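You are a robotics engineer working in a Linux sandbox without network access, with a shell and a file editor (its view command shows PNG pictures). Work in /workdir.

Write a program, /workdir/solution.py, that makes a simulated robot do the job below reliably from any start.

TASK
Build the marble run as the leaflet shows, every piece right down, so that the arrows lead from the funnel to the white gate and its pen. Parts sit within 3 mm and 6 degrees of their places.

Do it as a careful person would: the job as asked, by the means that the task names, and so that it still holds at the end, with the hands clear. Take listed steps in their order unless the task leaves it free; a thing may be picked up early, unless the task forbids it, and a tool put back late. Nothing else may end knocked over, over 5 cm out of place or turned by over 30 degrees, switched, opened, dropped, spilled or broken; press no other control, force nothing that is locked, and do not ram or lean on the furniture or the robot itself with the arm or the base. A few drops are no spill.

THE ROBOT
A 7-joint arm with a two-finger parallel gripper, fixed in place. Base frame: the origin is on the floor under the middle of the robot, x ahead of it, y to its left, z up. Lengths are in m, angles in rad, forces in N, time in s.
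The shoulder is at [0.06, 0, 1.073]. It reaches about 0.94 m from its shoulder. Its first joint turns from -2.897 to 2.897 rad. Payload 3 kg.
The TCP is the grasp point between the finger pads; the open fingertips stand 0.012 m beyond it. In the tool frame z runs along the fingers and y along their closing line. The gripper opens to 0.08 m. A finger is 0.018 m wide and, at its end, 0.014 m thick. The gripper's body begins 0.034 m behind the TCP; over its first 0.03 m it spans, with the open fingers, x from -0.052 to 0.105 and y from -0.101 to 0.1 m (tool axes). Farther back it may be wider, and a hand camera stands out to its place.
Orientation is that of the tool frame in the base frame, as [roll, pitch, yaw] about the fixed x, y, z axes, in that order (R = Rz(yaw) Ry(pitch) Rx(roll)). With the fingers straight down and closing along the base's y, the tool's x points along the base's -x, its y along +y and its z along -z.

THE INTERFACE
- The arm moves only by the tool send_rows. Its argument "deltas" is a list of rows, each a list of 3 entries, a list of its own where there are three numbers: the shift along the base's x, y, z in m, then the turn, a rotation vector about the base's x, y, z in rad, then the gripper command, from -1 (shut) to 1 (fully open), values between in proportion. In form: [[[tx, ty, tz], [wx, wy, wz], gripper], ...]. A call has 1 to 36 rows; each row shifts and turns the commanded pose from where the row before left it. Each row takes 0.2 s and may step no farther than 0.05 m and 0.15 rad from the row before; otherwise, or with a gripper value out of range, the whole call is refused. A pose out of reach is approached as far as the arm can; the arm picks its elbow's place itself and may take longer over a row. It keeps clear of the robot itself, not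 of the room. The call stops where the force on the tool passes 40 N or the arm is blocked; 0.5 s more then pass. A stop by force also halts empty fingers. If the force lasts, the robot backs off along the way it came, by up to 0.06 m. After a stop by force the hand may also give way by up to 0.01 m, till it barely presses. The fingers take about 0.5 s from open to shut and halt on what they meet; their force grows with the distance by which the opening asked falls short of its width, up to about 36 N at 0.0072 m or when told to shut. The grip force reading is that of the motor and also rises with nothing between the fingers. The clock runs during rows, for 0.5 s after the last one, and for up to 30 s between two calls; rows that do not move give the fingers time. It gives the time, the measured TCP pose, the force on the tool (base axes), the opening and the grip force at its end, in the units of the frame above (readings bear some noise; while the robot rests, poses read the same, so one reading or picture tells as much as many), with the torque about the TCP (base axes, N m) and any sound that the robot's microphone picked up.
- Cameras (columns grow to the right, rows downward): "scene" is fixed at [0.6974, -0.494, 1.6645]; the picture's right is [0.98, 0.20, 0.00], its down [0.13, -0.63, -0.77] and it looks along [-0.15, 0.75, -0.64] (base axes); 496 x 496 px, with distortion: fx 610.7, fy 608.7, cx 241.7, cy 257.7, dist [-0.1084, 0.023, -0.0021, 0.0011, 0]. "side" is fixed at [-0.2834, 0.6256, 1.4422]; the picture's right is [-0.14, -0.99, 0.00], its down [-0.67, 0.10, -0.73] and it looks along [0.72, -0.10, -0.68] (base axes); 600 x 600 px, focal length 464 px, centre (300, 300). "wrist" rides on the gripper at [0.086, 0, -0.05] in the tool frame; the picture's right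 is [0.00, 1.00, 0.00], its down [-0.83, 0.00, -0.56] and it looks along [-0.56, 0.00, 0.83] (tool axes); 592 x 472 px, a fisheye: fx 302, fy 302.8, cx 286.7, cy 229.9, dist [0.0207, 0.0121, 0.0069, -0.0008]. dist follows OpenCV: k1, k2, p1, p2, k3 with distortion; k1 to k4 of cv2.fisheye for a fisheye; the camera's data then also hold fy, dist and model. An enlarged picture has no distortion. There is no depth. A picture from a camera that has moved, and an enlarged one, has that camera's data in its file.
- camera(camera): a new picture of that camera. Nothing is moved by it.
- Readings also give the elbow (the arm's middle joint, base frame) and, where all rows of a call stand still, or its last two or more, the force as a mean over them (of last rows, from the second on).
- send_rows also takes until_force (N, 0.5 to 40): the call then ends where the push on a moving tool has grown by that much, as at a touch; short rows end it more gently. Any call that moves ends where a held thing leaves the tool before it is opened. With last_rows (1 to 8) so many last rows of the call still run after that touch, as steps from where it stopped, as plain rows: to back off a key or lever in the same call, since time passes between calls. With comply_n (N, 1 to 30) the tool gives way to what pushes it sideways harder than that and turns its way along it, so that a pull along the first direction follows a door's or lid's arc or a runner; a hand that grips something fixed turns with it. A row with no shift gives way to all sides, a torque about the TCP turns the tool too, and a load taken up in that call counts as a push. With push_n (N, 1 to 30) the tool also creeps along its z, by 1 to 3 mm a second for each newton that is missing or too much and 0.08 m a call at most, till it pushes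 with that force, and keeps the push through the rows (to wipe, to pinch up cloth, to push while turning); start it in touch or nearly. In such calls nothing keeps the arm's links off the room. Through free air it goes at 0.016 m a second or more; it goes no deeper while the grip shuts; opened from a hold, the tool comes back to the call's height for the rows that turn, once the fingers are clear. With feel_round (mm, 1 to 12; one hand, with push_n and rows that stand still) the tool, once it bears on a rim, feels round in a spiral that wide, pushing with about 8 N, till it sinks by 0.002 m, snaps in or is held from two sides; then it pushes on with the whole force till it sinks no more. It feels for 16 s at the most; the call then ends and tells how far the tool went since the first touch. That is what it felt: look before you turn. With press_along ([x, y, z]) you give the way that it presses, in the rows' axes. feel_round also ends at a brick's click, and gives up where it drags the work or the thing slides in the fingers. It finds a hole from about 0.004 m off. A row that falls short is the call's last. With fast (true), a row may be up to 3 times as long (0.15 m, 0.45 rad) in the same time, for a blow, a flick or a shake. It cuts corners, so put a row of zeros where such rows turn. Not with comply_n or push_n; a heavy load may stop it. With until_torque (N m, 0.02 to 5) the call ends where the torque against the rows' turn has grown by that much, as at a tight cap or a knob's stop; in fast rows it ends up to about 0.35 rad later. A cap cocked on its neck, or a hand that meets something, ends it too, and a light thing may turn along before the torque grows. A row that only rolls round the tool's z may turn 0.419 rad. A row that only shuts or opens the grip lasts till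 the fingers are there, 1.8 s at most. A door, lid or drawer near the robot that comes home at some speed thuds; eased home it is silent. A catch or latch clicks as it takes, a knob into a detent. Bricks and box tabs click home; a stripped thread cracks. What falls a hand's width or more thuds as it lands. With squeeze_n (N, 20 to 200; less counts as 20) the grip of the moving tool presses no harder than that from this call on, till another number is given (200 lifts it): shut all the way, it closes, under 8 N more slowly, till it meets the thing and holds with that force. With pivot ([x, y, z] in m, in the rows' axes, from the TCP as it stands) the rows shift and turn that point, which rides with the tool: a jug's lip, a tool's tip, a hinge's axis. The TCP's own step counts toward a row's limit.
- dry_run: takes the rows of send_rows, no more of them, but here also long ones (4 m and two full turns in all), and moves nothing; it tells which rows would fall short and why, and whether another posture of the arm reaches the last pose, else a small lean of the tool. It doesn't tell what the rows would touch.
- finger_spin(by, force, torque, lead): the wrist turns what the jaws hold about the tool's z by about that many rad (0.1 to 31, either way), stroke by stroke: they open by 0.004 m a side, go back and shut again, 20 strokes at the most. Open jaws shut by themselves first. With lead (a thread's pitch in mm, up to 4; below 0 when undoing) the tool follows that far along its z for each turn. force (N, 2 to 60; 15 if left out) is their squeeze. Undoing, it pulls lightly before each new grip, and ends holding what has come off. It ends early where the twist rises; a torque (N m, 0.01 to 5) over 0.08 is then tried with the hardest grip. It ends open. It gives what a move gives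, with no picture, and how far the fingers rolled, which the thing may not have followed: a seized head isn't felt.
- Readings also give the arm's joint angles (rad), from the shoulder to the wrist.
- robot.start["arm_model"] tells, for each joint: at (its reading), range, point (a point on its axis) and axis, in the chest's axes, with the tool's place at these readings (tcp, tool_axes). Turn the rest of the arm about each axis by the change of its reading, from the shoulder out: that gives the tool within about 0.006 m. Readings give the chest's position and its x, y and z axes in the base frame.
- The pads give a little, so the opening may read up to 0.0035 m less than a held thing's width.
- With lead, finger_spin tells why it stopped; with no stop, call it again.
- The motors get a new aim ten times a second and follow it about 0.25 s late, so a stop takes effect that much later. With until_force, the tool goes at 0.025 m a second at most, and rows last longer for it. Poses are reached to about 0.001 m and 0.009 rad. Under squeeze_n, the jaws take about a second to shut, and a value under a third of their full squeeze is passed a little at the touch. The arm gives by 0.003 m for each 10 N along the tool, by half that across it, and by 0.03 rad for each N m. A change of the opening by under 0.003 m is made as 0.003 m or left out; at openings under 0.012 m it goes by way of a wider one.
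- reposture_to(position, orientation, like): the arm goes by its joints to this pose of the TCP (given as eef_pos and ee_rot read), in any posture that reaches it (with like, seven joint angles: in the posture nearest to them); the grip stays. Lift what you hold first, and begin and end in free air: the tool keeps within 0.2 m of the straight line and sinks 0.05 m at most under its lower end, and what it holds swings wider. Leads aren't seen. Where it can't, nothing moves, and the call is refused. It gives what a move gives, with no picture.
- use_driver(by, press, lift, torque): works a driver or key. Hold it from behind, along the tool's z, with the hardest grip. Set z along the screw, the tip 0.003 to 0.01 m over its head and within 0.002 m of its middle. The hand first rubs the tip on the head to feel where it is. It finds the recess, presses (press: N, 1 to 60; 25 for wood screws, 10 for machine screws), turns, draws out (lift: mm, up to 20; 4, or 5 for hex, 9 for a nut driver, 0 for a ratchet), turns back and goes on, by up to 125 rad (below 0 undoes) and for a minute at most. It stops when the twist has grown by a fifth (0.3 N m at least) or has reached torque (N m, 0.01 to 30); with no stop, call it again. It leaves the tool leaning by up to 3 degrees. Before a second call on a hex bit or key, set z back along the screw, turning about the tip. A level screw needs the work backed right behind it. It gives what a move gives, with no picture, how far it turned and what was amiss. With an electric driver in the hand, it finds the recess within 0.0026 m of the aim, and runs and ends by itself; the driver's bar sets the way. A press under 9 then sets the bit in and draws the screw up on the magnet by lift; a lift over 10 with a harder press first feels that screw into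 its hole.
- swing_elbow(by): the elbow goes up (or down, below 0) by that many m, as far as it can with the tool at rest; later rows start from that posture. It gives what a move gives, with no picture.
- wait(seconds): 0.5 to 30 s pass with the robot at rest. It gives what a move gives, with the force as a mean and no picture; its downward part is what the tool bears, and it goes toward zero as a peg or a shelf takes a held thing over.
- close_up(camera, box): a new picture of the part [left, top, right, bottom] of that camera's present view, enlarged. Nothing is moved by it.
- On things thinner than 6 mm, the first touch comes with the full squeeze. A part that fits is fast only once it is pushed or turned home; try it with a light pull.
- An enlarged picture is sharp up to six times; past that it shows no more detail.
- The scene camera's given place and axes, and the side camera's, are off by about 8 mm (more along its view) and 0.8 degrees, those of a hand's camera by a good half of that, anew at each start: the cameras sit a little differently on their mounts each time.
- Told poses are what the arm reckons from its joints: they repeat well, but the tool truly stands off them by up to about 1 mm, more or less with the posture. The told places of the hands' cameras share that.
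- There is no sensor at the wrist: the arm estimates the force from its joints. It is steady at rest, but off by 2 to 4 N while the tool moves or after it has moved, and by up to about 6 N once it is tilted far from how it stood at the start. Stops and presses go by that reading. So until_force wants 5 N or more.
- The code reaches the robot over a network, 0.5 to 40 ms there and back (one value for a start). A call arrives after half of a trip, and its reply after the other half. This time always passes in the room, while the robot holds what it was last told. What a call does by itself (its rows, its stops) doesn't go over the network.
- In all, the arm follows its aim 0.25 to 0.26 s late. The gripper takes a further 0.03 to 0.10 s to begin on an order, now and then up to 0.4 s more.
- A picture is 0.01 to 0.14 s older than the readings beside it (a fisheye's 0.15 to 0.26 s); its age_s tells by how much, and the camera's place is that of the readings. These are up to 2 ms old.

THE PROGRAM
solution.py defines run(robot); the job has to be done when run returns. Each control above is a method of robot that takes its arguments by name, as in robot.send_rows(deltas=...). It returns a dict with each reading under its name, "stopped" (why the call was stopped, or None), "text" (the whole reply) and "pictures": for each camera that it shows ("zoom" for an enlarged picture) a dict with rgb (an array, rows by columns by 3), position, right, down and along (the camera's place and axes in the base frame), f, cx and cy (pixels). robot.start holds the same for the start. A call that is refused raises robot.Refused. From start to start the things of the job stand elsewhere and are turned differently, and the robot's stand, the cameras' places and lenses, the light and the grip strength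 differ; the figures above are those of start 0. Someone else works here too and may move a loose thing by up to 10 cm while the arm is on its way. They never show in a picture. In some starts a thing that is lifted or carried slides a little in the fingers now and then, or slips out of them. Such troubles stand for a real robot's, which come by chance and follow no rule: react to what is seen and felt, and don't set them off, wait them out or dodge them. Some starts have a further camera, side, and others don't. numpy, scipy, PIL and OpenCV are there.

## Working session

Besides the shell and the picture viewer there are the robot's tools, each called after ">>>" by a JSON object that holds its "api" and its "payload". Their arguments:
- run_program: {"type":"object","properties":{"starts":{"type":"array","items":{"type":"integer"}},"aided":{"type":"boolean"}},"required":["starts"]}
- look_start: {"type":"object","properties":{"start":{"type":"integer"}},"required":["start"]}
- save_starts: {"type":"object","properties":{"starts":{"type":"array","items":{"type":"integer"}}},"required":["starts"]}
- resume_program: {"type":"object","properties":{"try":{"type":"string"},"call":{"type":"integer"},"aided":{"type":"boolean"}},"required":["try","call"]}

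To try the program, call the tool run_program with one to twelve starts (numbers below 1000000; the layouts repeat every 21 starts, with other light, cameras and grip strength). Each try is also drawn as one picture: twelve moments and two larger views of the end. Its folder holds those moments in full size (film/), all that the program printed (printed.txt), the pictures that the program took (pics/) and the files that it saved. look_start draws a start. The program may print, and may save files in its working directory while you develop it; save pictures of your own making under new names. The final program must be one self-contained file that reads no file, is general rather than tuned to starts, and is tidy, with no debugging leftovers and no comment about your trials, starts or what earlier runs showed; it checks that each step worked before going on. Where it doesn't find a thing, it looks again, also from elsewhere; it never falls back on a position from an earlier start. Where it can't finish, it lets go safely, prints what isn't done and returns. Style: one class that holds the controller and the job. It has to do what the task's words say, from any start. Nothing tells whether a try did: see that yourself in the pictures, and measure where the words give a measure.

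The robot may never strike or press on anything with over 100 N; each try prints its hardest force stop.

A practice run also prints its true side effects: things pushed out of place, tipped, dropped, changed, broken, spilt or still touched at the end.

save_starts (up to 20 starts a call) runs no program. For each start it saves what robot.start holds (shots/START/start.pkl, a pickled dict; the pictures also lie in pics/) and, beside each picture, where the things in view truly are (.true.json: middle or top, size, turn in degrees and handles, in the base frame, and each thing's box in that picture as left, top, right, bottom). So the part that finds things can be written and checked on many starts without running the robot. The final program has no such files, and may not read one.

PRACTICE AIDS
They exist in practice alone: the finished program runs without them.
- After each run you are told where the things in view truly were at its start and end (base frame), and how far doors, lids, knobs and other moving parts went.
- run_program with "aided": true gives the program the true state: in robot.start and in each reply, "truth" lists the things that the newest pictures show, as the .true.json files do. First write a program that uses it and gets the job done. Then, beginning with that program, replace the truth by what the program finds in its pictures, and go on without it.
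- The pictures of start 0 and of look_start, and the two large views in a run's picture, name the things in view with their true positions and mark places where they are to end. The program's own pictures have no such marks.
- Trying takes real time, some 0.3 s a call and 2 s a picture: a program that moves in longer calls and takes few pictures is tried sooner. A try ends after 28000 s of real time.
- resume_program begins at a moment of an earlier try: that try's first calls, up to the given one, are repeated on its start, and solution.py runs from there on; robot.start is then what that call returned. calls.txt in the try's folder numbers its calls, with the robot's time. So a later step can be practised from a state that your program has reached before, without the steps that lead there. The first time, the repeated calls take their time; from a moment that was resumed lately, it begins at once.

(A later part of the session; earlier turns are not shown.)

View /tmp/m0.png

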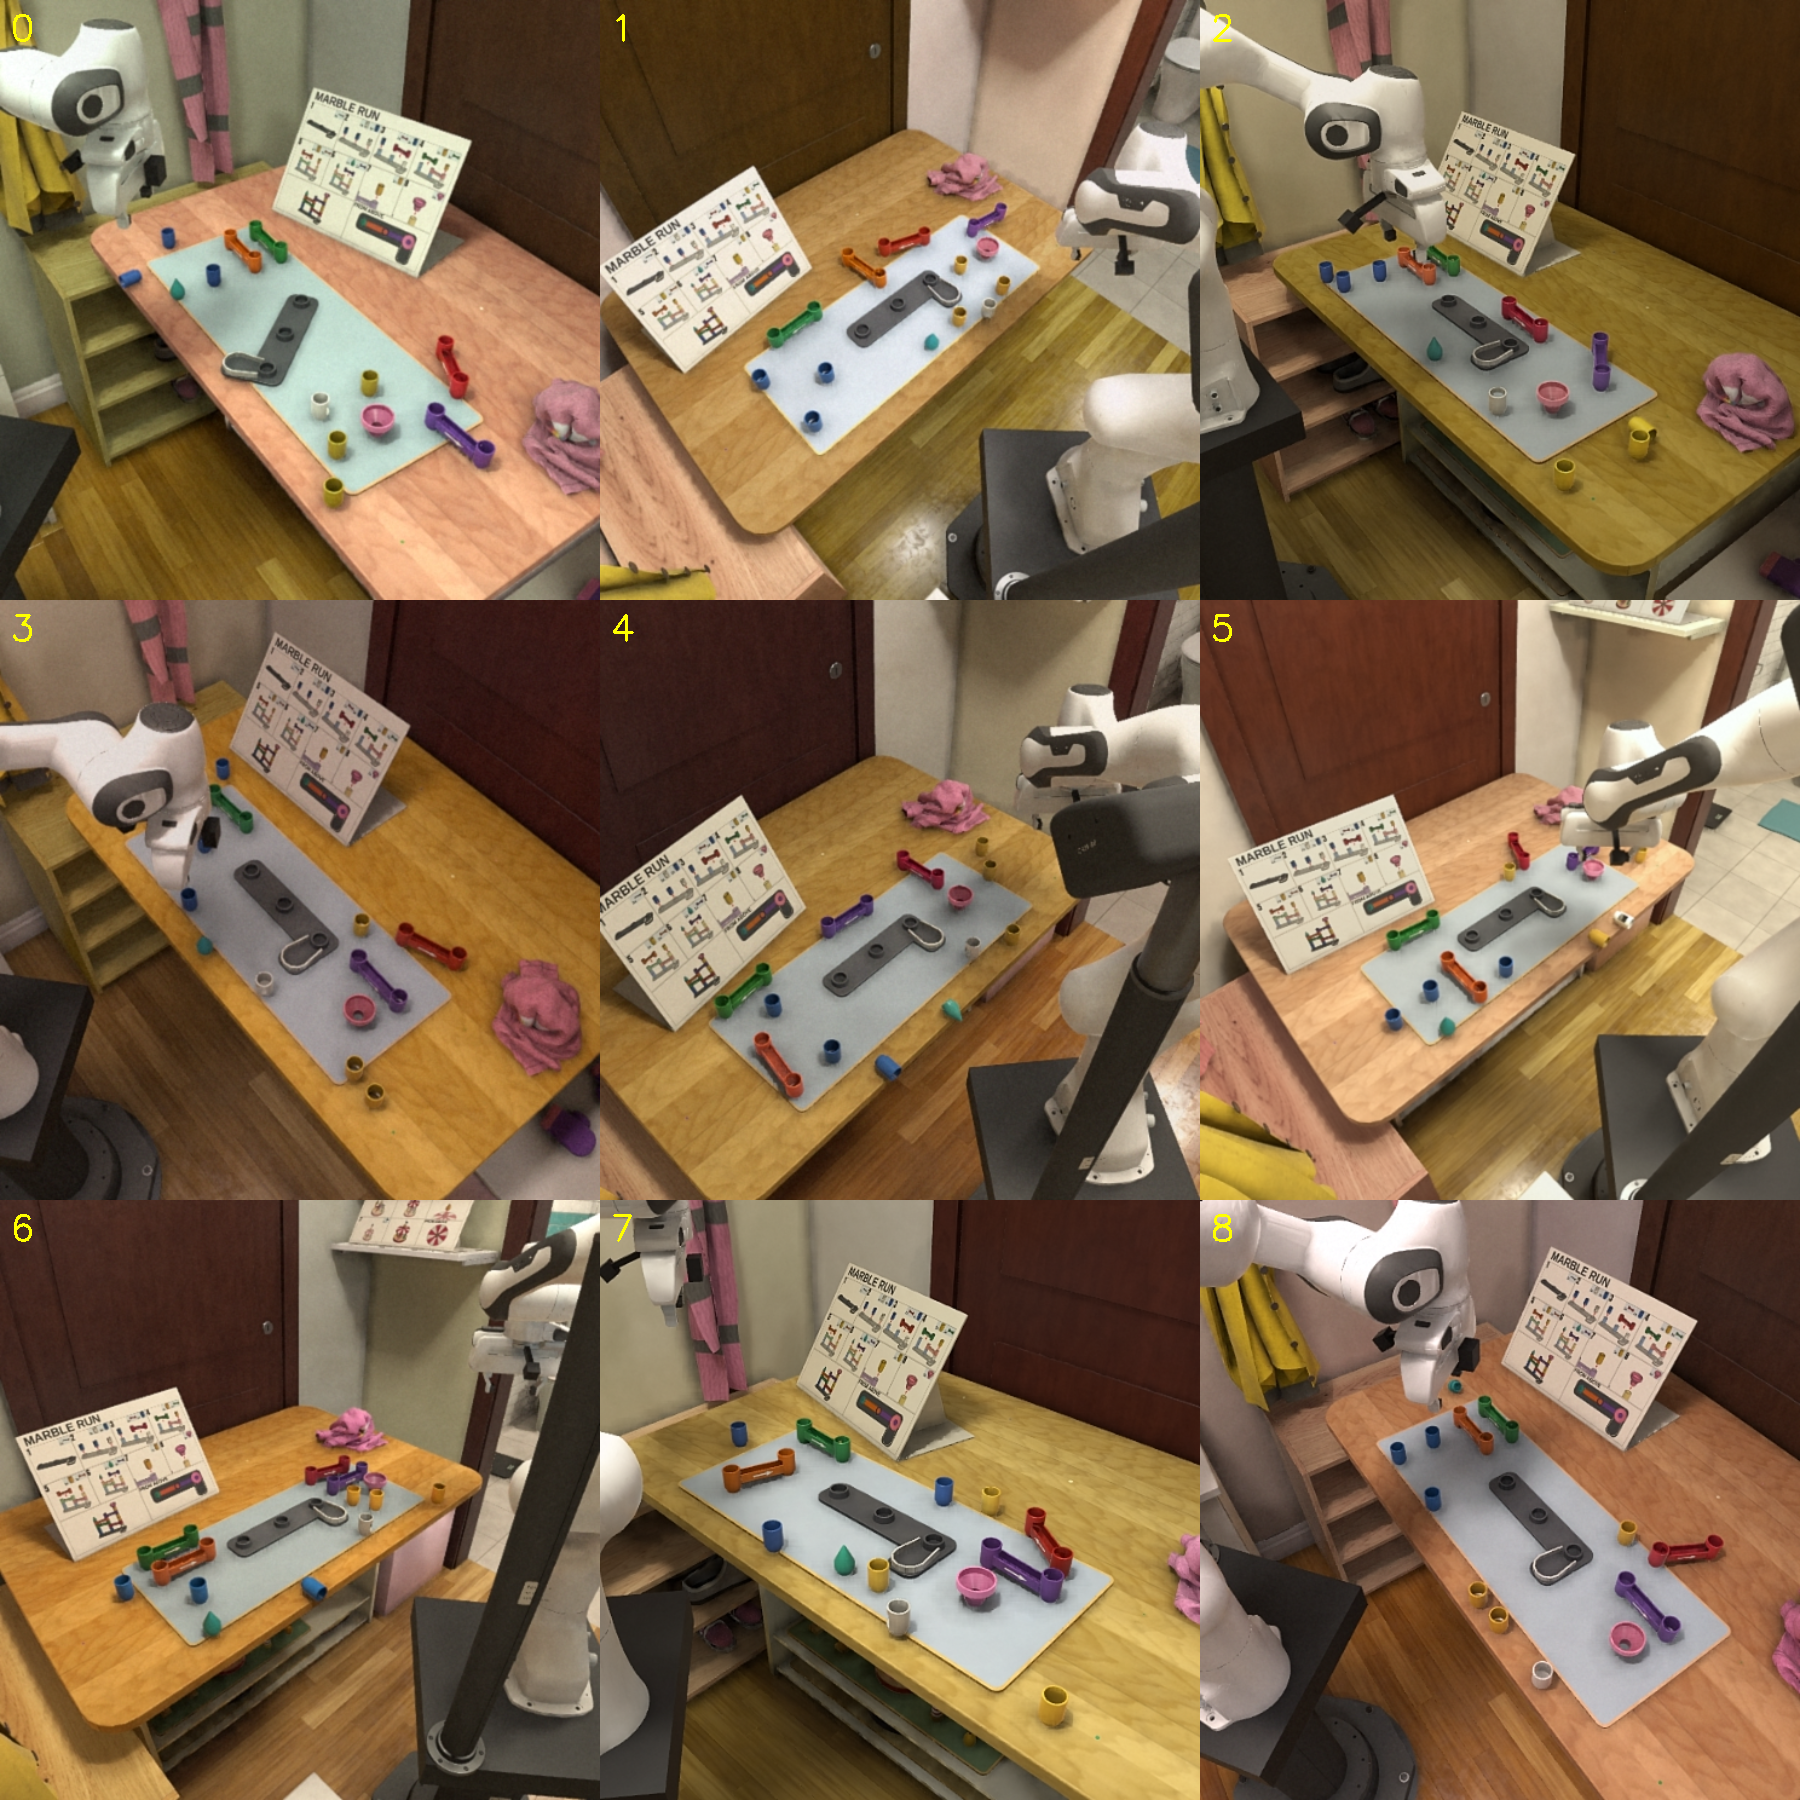

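View /tmp/m1.png

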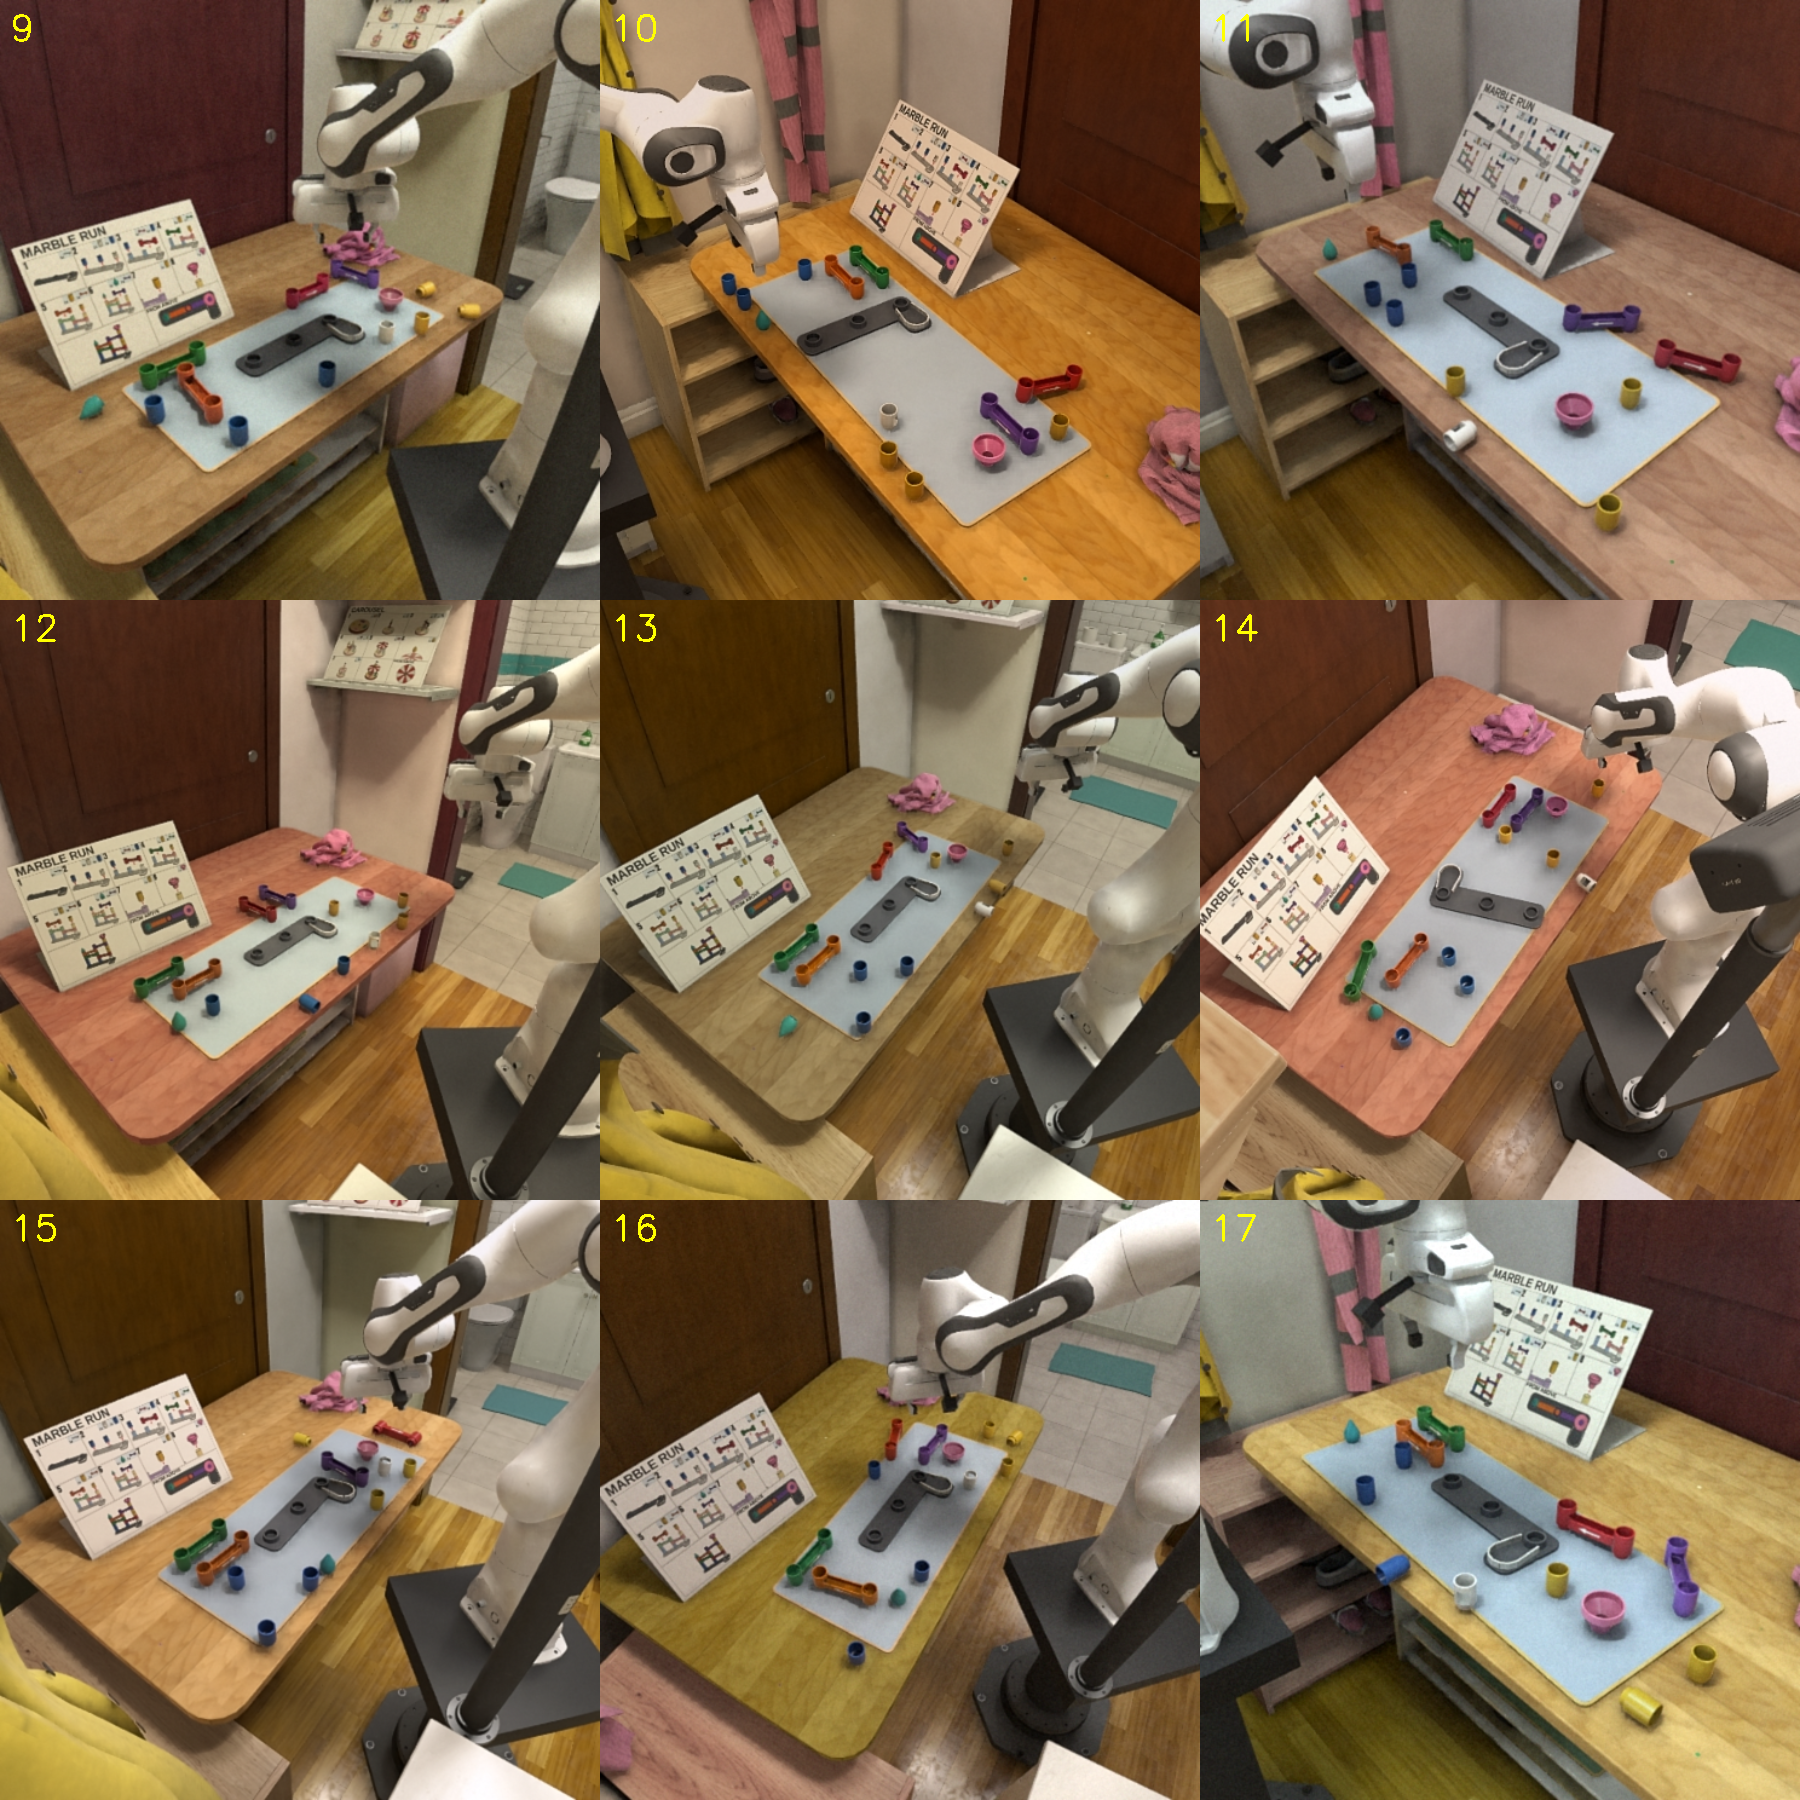

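View /tmp/m2.png

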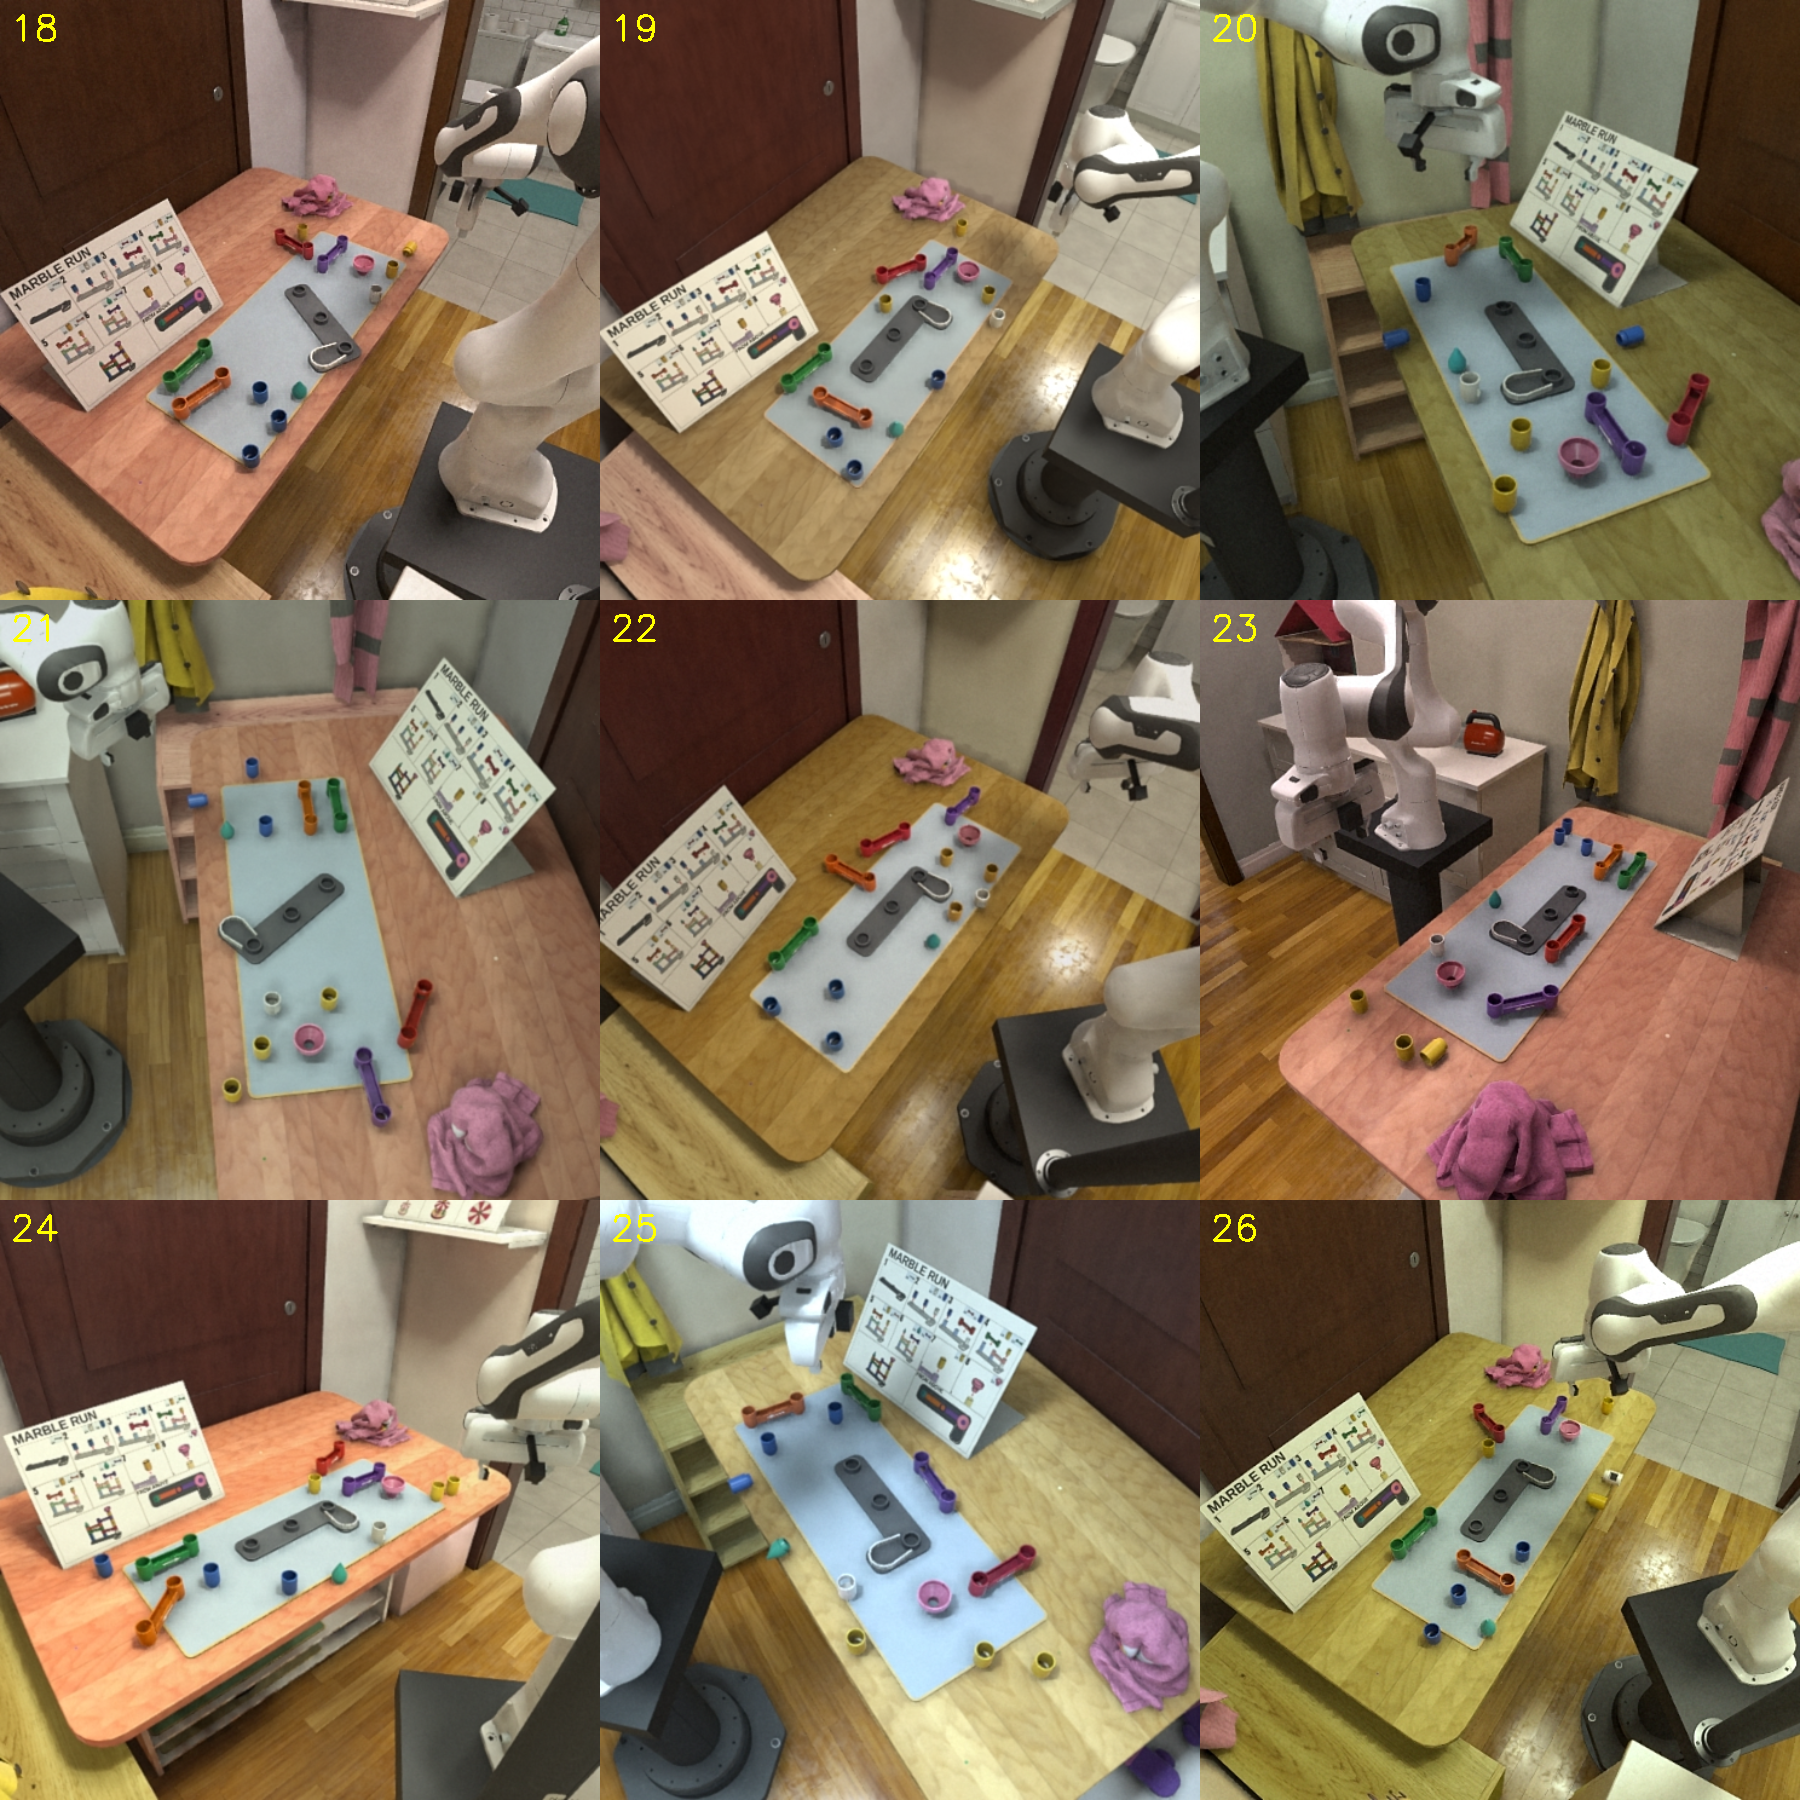

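```bash
cd /workdir && cat > tools_truth.py <<'E'
import json,glob
def truth(s):
    out={}
    for f in glob.glob(f'/workdir/shots/{s}/pics/*.true.json'):
        for x in json.load(open(f))['things']:
            out[(x['name'],tuple(x['centre']))]=x
    return list(out.values())
E
python3 -c "
from tools_truth import *
import numpy as np, pickle
for s in range(21):
  t=truth(s); d=pickle.load(open(f'shots/{s}/start.pkl','rb'))
  b=[x for x in t if 'base' in x['name']][0]; w=[x for x in t if 'board' in x['name']][0]
  print(s,len(t),'base',b['centre'],b['size'],b['yaw'],b['tilt'],'board',w['centre'],w['size'],w['yaw'],d['eef_pos'])
  print('     ',[(x['name'].replace(' marble',''),x['tilt'],x['centre'][:2],x['yaw']) for x in t if x['tilt']>0], 'R',np.round([f([np.hypot(x['centre'][0]-.06,x['centre'][1]) for x in t]) for f in (min,max)],3))
"
cat > solution.py <<'E'
import cv2, numpy as np
def run(robot):
    for cam,box in [('scene',[220,65,395,235]),('scene',[245,70,330,150]),('scene',[305,85,395,165]),('scene',[225,110,310,195]),('scene',[285,135,375,230])]:
        robot.close_up(camera=cam,box=box)
    for box in [[445,190,592,420],[260,170,430,300],[190,280,300,380],[440,120,560,240],[400,0,500,130]]:
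        robot.close_up(camera='wrist',box=box)
    for box in [[0,140,190,380],[130,300,300,420],[270,190,400,290]]:
        r=robot.close_up(camera='side',box=box)
    print(r['text'], r.keys(), {k:(v if k!='rgb' else v.shape) for k,v in r['pictures']['zoom'].items()})
    print(r.get('truth'))
E
```

```text
0 15 base [0.437, 0.512, 0.755] [0.263, 0.118, 0.019] -96.0 0 board [0.474, 0.536, 0.743] [0.75, 0.287, 0.006] -44.0 [0.2495, 0.406, 1.0784]
      [('blue tube', 90, [0.106, 0.622], 132.0), ('red chute', 3, [0.775, 0.474], 107.0), ('purple chute', 3, [0.794, 0.312], -37.0)] R [0.579 0.858]Traceback (most recent call last):
  File "<string>", line 6, in <module>
    b=[x for x in t if 'base' in x['name']][0]; w=[x for x in t if 'board' in x['name']][0]
                                                  ~~~~~~~~~~~~~~~~~~~~~~~~~~~~~~~~~~~~~~^^^
IndexError: list index out of range
```

>>> {"api": "run_program", "payload": {"starts": [0], "aided": true}}

```text
start 0: the program ran to its end; ended at 0 s after 13 calls; force stops 0; side effects: none; picture: runs/003_start0/film.png
truly, at the start (base frame, m): marble run base middle [0.437, 0.512, 0.755], turned -96.0 degrees; blue marble tube middle [0.106, 0.622, 0.755], turned 132.0 degrees; blue marble tube middle [0.281, 0.649, 0.767], turned -115.0 degrees; white marble gate middle [0.564, 0.329, 0.767], turned 92.0 degrees; blue marble tube middle [0.137, 0.772, 0.762], turned -143.0 degrees; red marble chute middle [0.775, 0.474, 0.765], turned 107.0 degrees; green marble chute middle [0.361, 0.795, 0.767], turned -44.0 degrees; yellow marble tube middle [0.616, 0.16, 0.762], turned -63.0 degrees; orange marble chute middle [0.316, 0.749, 0.767], turned -44.0 degrees; yellow marble tube middle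 [0.606, 0.25, 0.767], turned 69.0 degrees; purple marble chute middle [0.794, 0.312, 0.765], turned -37.0 degrees; teal marble spire middle [0.221, 0.592, 0.769], turned -33.0 degrees; yellow marble tube middle [0.638, 0.399, 0.767], turned -37.0 degrees; pink marble funnel middle [0.662, 0.31, 0.766], turned -44.0 degrees; blue work board middle [0.474, 0.536, 0.743], turned -44.0 degrees
truly, at the end (base frame, m): marble run base middle [0.437, 0.512, 0.755], turned -96.0 degrees; blue marble tube middle [0.106, 0.622, 0.755], turned 132.0 degrees; blue marble tube middle [0.281, 0.649, 0.767], turned -115.0 degrees; white marble gate middle [0.564, 0.329, 0.767], turned 92.0 degrees; blue marble tube middle [0.137, 0.772, 0.762], turned -143.0 degrees; red marble chute middle [0.775, 0.474, 0.765], turned 107.0 degrees; green marble chute middle [0.361, 0.795, 0.767], turned -44.0 degrees; yellow marble tube middle [0.616, 0.16, 0.762], turned -63.0 degrees; orange marble chute middle [0.316, 0.749, 0.767], turned -44.0 degrees; yellow marble tube middle [0.606, 0.25, 0.767], turned 69.0 degrees; purple marble chute middle [0.794, 0.312, 0.765], turned -37.0 degrees; teal marble spire middle [0.221, 0.592, 0.769], turned -33.0 degrees; yellow marble tube middle [0.638, 0.399, 0.767], turned -37.0 degrees; pink marble funnel middle [0.662, 0.31, 0.766], turned -44.0 degrees; blue work board middle [0.474, 0.536, 0.743], turned -44.0 degrees
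'truth', 'pictures']) {'position': array([-0.2834,  0.6256,  1.4422]), 'right': array([-0.1407, -0.9901,  0.    ]), 'down': array([-0.6743,  0.0958, -0.7322]), 'along': array([ 0.7249, -0.103 , -0.6811]), 'f': 2143.3, 'cx': 138.5, 'cy': 576.9, 'age_s': 0.05, 'rgb': (600, 600, 3)}
[{'name': 'marble run base', 'centre': [0.437, 0.512, 0.755], 'size': [0.263, 0.118, 0.019], 'yaw': -96.0, 'tilt': 0, 'foot_top_z': [0.746, 0.765]}, {'name': 'blue marble tube', 'centre': [0.106, 0.622, 0.755], 'size': [0.03, 0.03, 0.042], 'yaw': 132.0, 'tilt': 90, 'foot_top_z': [0.74, 0.77]}, {'name': 'blue marble tube', 'centre': [0.281, 0.649, 0.767], 'size': [0.03, 0.03, 0.042], 'yaw': -115.0, 'tilt': 0, 'foot_top_z': [0.746, 0.788]}, {'name': 'white marble gate', 'centre': [0.564, 0.329, 0.767], 'size': [0.03, 0.03, 0.042], 'yaw': 92.0, 'tilt': 0, 'foot_top_z': [0.746, 0.788]}, {'name': 'blue marble tube', 'centre': [0.137, 0.772, 0.762], 'size': [0.03, 0.03, 0.042], 'yaw': -143.0, 'tilt': 0, 'foot_top_z': [0.74, 0.783]}, {'name': 'red marble chute', 'centre': [0.775, 0.474, 0.765], 'size': [0.133, 0.03, 0.042], 'yaw': 107.0, 'tilt': 3, 'foot_top_z': [0.74, 0.79]}, {'name': 'green marble chute', 'centre': [0.361, 0.795, 0.767], 'size': [0.133, 0.03, 0.042], 'yaw': -44.0, 'tilt': 0, 'foot_top_z': [0.746, 0.788]}, {'name': 'yellow marble tube', 'centre': [0.616, 0.16, 0.762], 'size': [0.03, 0.03, 0.042], 'yaw': -63.0, 'tilt': 0, 'foot_top_z': [0.74, 0.783]}, {'name': 'orange marble chute', 'centre': [0.316, 0.749, 0.767], 'size': [0.133, 0.03, 0.042], 'yaw': -44.0, 'tilt': 0, 'foot_top_z': [0.746, 0.788]}, {'name': 'yellow marble tube', 'centre': [0.606, 0.25, 0.767], 'size': [0.03, 0.03, 0.042], 'yaw': 69.0, 'tilt': 0, 'foot_top_z': [0.746, 0.788]}, {'name': 'purple marble chute', 'centre':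 [0.794, 0.312, 0.765], 'size': [0.133, 0.03, 0.042], 'yaw': -37.0, 'tilt': 3, 'foot_top_z': [0.74, 0.79]}, {'name': 'teal marble spire', 'centre': [0.221, 0.592, 0.769], 'size': [0.03, 0.03, 0.046], 'yaw': -33.0, 'tilt': 0, 'foot_top_z': [0.746, 0.792]}, {'name': 'yellow marble tube', 'centre': [0.638, 0.399, 0.767], 'size': [0.03, 0.03, 0.042], 'yaw': -37.0, 'tilt': 0, 'foot_top_z': [0.746, 0.788]}, {'name': 'pink marble funnel', 'centre': [0.662, 0.31, 0.766], 'size': [0.054, 0.054, 0.04], 'yaw': -44.0, 'tilt': 0, 'foot_top_z': [0.746, 0.786]}, {'name': 'blue work board', 'centre': [0.474, 0.536, 0.743], 'size': [0.75, 0.287, 0.006], 'yaw': -44.0, 'tilt': 0, 'foot_top_z': [0.74, 0.746]}]
```

```bash
cd /workdir && ls -R runs | head -80; python3 -c "
from tools_truth import *
import numpy as np, pickle
for s in range(21):
  t=truth(s); d=pickle.load(open(f'shots/{s}/start.pkl','rb'))
  b=[x for x in t if 'base' in x['name']][0]; w=[x for x in t if 'board' in x['name']]
  print(s,len(t),'base',b['centre'],b['size'],b['yaw'],b['tilt'],'board',[(w['centre'],w['size'],w['yaw']) for w in w],d['eef_pos'])
  print('     ',[(x['name'].replace(' marble',''),x['tilt'],x['centre'][:2],x['yaw']) for x in t if x['tilt']>0], 'R',np.round([f([np.hypot(x['centre'][0]-.06,x['centre'][1]) for x in t]) for f in (min,max)],3))
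"
cat > mont.py <<'E'
import sys,cv2,numpy as np
def mont(files,out,cols=3,size=600,label=True):
    ims=[]
    for f in files:
        im=cv2.imread(f) if isinstance(f,str) else f
        s=size/max(im.shape[:2]); im=cv2.resize(im,None,fx=s,fy=s,interpolation=cv2.INTER_AREA if s<1 else cv2.INTER_CUBIC)
        ims.append(im)
    h=max(i.shape[0] for i in ims); w=max(i.shape[1] for i in ims)
    rows=(len(ims)+cols-1)//cols
    M=np.zeros((rows*h,cols*w,3),np.uint8)
    for k,(im,f) in enumerate(zip(ims,files)):
        if label and isinstance(f,str): cv2.putText(im,f.split('/')[-1][:-4],(4,18),0,.55,(0,255,255),2)
        M[k//cols*h:k//cols*h+im.shape[0],k%cols*w:k%cols*w+im.shape[1]]=im
    cv2.imwrite(out,M)
if __name__=='__main__': mont(sys.argv[4:],sys.argv[1],int(sys.argv[2]),int(sys.argv[3]))
E
python3 mont.py /tmp/a.png 3 600 $(ls runs/003_start0/pics/*zoom*.png | head -6);python3 mont.py /tmp/b.png 3 600 $(ls runs/003_start0/pics/*zoom*.png | tail -7)
```

```text
runs:
003_start0

runs/003_start0:
calls.txt
film
film.png
pics
printed.txt
solution.py

runs/003_start0/film:
00_0s.png
01_0s.png
02_0s.png
03_0s.png
04_0s.png
05_0s.png
06_0s.png
07_0s.png
08_0s.png
09_0s.png
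10_0s.png
11_0s.png

runs/003_start0/pics:
000_scene.json
000_scene.png
000_side.json
000_side.png
000_wrist.json
000_wrist.png
001_zoom.json
001_zoom.png
002_zoom.json
002_zoom.png
003_zoom.json
003_zoom.png
004_zoom.json
004_zoom.png
005_zoom.json
005_zoom.png
006_zoom.json
006_zoom.png
007_zoom.json
007_zoom.png
008_zoom.json
008_zoom.png
009_zoom.json
009_zoom.png
010_zoom.json
010_zoom.png
011_zoom.json
011_zoom.png
012_zoom.json
012_zoom.png
013_zoom.json
013_zoom.png
0 15 base [0.437, 0.512, 0.755] [0.263, 0.118, 0.019] -96.0 0 board [([0.474, 0.536, 0.743], [0.75, 0.287, 0.006], -44.0)] [0.2495, 0.406, 1.0784]
      [('blue tube', 90, [0.106, 0.622], 132.0), ('red chute', 3, [0.775, 0.474], 107.0), ('purple chute', 3, [0.794, 0.312], -37.0)] R [0.579 0.858]
1 14 base [0.448, 0.392, 0.765] [0.295, 0.132, 0.021] -44.0 0 board [] [0.4161, 0.0124, 1.0235]
      [('red chute', 3, [0.676, 0.402], 111.0), ('orange chute', 3, [0.577, 0.505], -130.0), ('purple chute', 3, [0.778, 0.171], -47.0)] R [0.441 0.738]
2 15 base [0.54, -0.116, 0.764] [0.269, 0.12, 0.019] -90.0 0 board [([0.547, -0.116, 0.751], [0.76, 0.294, 0.006], -90.0)] [0.3664, -0.1862, 1.036]
      [('yellow tube', 90, [0.589, -0.546], -4.0)] R [0.404 0.76 ]
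3 15 base [0.492, 0.433, 0.749] [0.285, 0.127, 0.02] -43.0 0 board [([0.497, 0.438, 0.736], [0.729, 0.295, 0.006], -43.0)] [0.381, 0.3001, 1.0713]
      [('red chute', 5, [0.809, 0.388], -21.0), ('orange chute', 3, [0.215, 0.655], 170.0)] R [0.456 0.857]
4 14 base [0.435, 0.35, 0.762] [0.28, 0.125, 0.02] -48.0 0 board [] [0.5074, -0.0021, 1.0495]
      [('blue tube', 90, [0.167, 0.371], 129.0), ('red chute', 3, [0.699, 0.243], -138.0), ('teal spire', 116, [0.284, 0.228], -160.0)] R [0.32 0.72]
5 15 base [0.482, 0.397, 0.75] [0.291, 0.13, 0.021] -45.0 0 board [([0.487, 0.402, 0.737], [0.746, 0.288, 0.006], -45.0)] [0.4386, 0.2062, 0.9964]
      [('white gate', 90, [0.495, 0.116], 140.0), ('red chute', 3, [0.766, 0.386], 17.0), ('yellow tube', 90, [0.429, 0.187], -40.0), ('purple chute', 3, [0.756, 0.193], 139.0)] R [0.414 0.805]
6 14 base [0.331, 0.503, 0.765] [0.299, 0.133, 0.021] -39.0 0 board [] [0.4601, 0.0374, 1.0941]
      [('blue tube', 90, [0.134, 0.424], 140.0)] R [0.43  0.802]
7 15 base [0.455, 0.327, 0.756] [0.274, 0.122, 0.02] -52.0 0 board [] [0.1624, 0.5364, 1.0635]
      [('jacket', 93, [-0.199, 0.782], 43.0)] R [0.377 0.824]
8 15 base [0.407, 0.433, 0.755] [0.269, 0.12, 0.019] -39.0 0 board [([0.411, 0.439, 0.742], [0.763, 0.29, 0.006], -39.0)] [0.2678, 0.4287, 1.0468]
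      [('red chute', 3, [0.699, 0.443], 28.0), ('teal spire', 116, [0.123, 0.796], 94.0)] R [0.399 0.798]
9 15 base [0.466, 0.333, 0.758] [0.298, 0.133, 0.021] -52.0 0 board [([0.471, 0.337, 0.745], [0.727, 0.298, 0.006], -52.0)] [0.4793, 0.2548, 1.0087]
      [('yellow tube', 90, [0.578, -0.094], 85.0), ('purple chute', 3, [0.782, 0.155], -133.0), ('teal spire', 116, [0.295, 0.755], -2.0), ('yellow tube', 90, [0.695, -0.019], 33.0)] R [0.413 0.791]
10 15 base [0.652, 0.039, 0.756] [0.26, 0.116, 0.019] 3.0 0 board [([0.673, -0.06, 0.744], [0.74, 0.287, 0.006], -85.0)] [0.4271, 0.0028, 1.0407]
      [('red chute', 3, [0.862, -0.272], -8.0)] R [0.457 0.847]
11 15 base [0.691, -0.047, 0.751] [0.259, 0.116, 0.019] -84.0 0 board [([0.698, -0.047, 0.739], [0.737, 0.302, 0.006], -84.0)] [0.5093, 0.0661, 1.0206]
      [('white gate', 91, [0.522, -0.238], 99.0), ('red chute', 4, [0.904, -0.322], -51.0), ('purple chute', 3, [0.855, -0.152], 149.0)] R [0.514 0.903]
12 14 base [0.449, 0.484, 0.753] [0.261, 0.117, 0.019] -42.0 0 board [] [0.5369, 0.0325, 1.0798]
      [('blue tube', 90, [0.225, 0.449], -132.0), ('red chute', 3, [0.588, 0.584], -127.0), ('purple chute', 3, [0.658, 0.53], -125.0)] R [0.461 0.818]
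13 14 base [0.435, 0.368, 0.764] [0.276, 0.123, 0.02] -45.0 0 board [] [0.5369, -0.048, 1.0222]
      [('white gate', 92, [0.392, 0.144], 136.0), ('yellow tube', 91, [0.47, 0.077], -53.0), ('purple chute', 3, [0.732, 0.259], -156.0), ('teal spire', 116, [0.137, 0.668], -130.0)] R [0.362 0.72 ]
14 15 base [0.385, 0.335, 0.757] [0.272, 0.122, 0.019] 59.0 0 board [([0.398, 0.338, 0.745], [0.733, 0.296, 0.006], -49.0)] [0.5061, -0.0095, 0.9954]
      [('white gate', 91, [0.355, 0.104], 120.0), ('green chute', 3, [0.266, 0.664], 149.0)] R [0.313 0.695]
15 15 base [0.374, 0.354, 0.763] [0.296, 0.132, 0.021] -41.0 0 board [([0.4, 0.342, 0.749], [0.755, 0.304, 0.006], -45.0)] [0.4546, 0.1689, 0.9933]
      [('red chute', 90, [0.69, 0.022], -135.0), ('yellow tube', 90, [0.703, 0.311], 139.0)] R [0.365 0.714]
16 15 base [0.335, 0.419, 0.758] [0.3, 0.134, 0.021] -41.0 0 board [([0.34, 0.424, 0.744], [0.713, 0.308, 0.006], -41.0)] [0.385, 0.3565, 1.0285]
      [('red chute', 3, [0.607, 0.398], 159.0), ('yellow tube', 90, [0.548, 0.041], -54.0)] R [0.384 0.697]
17 15 base [0.518, -0.079, 0.757] [0.28, 0.125, 0.02] -90.0 0 board [([0.525, -0.079, 0.744], [0.769, 0.292, 0.006], -90.0)] [0.4332, -0.0962, 1.0718]
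      [('blue tube', 92, [0.337, -0.109], 3.0), ('yellow tube', 90, [0.429, -0.507], -174.0), ('purple chute', 3, [0.648, -0.39], 45.0)] R [0.298 0.706]
18 14 base [0.513, -0.195, 0.751] [0.284, 0.127, 0.02] 146.0 0 board [] [0.2462, -0.4257, 1.0006]
      [('red chute', 3, [0.695, -0.446], 165.0), ('yellow tube', 90, [0.391, -0.597], 176.0)] R [0.384 0.824]
19 14 base [0.595, 0.163, 0.75] [0.302, 0.135, 0.022] -92.0 0 board [] [0.3779, -0.1914, 1.0196]
      [('red chute', 3, [0.729, -0.031], 56.0)] R [0.364 0.775]
20 15 base [0.329, -0.465, 0.756] [0.274, 0.122, 0.02] -133.0 0 board [([0.334, -0.47, 0.743], [0.738, 0.293, 0.006], -133.0)] [0.3549, -0.3308, 1.0522]
      [('blue tube', 90, [0.257, -0.27], 52.0), ('blue tube', 90, [0.442, -0.647], -46.0), ('red chute', 3, [0.287, -0.779], -5.0), ('orange chute', 3, [0.598, -0.222], 5.0)] R [0.334 0.811]
```

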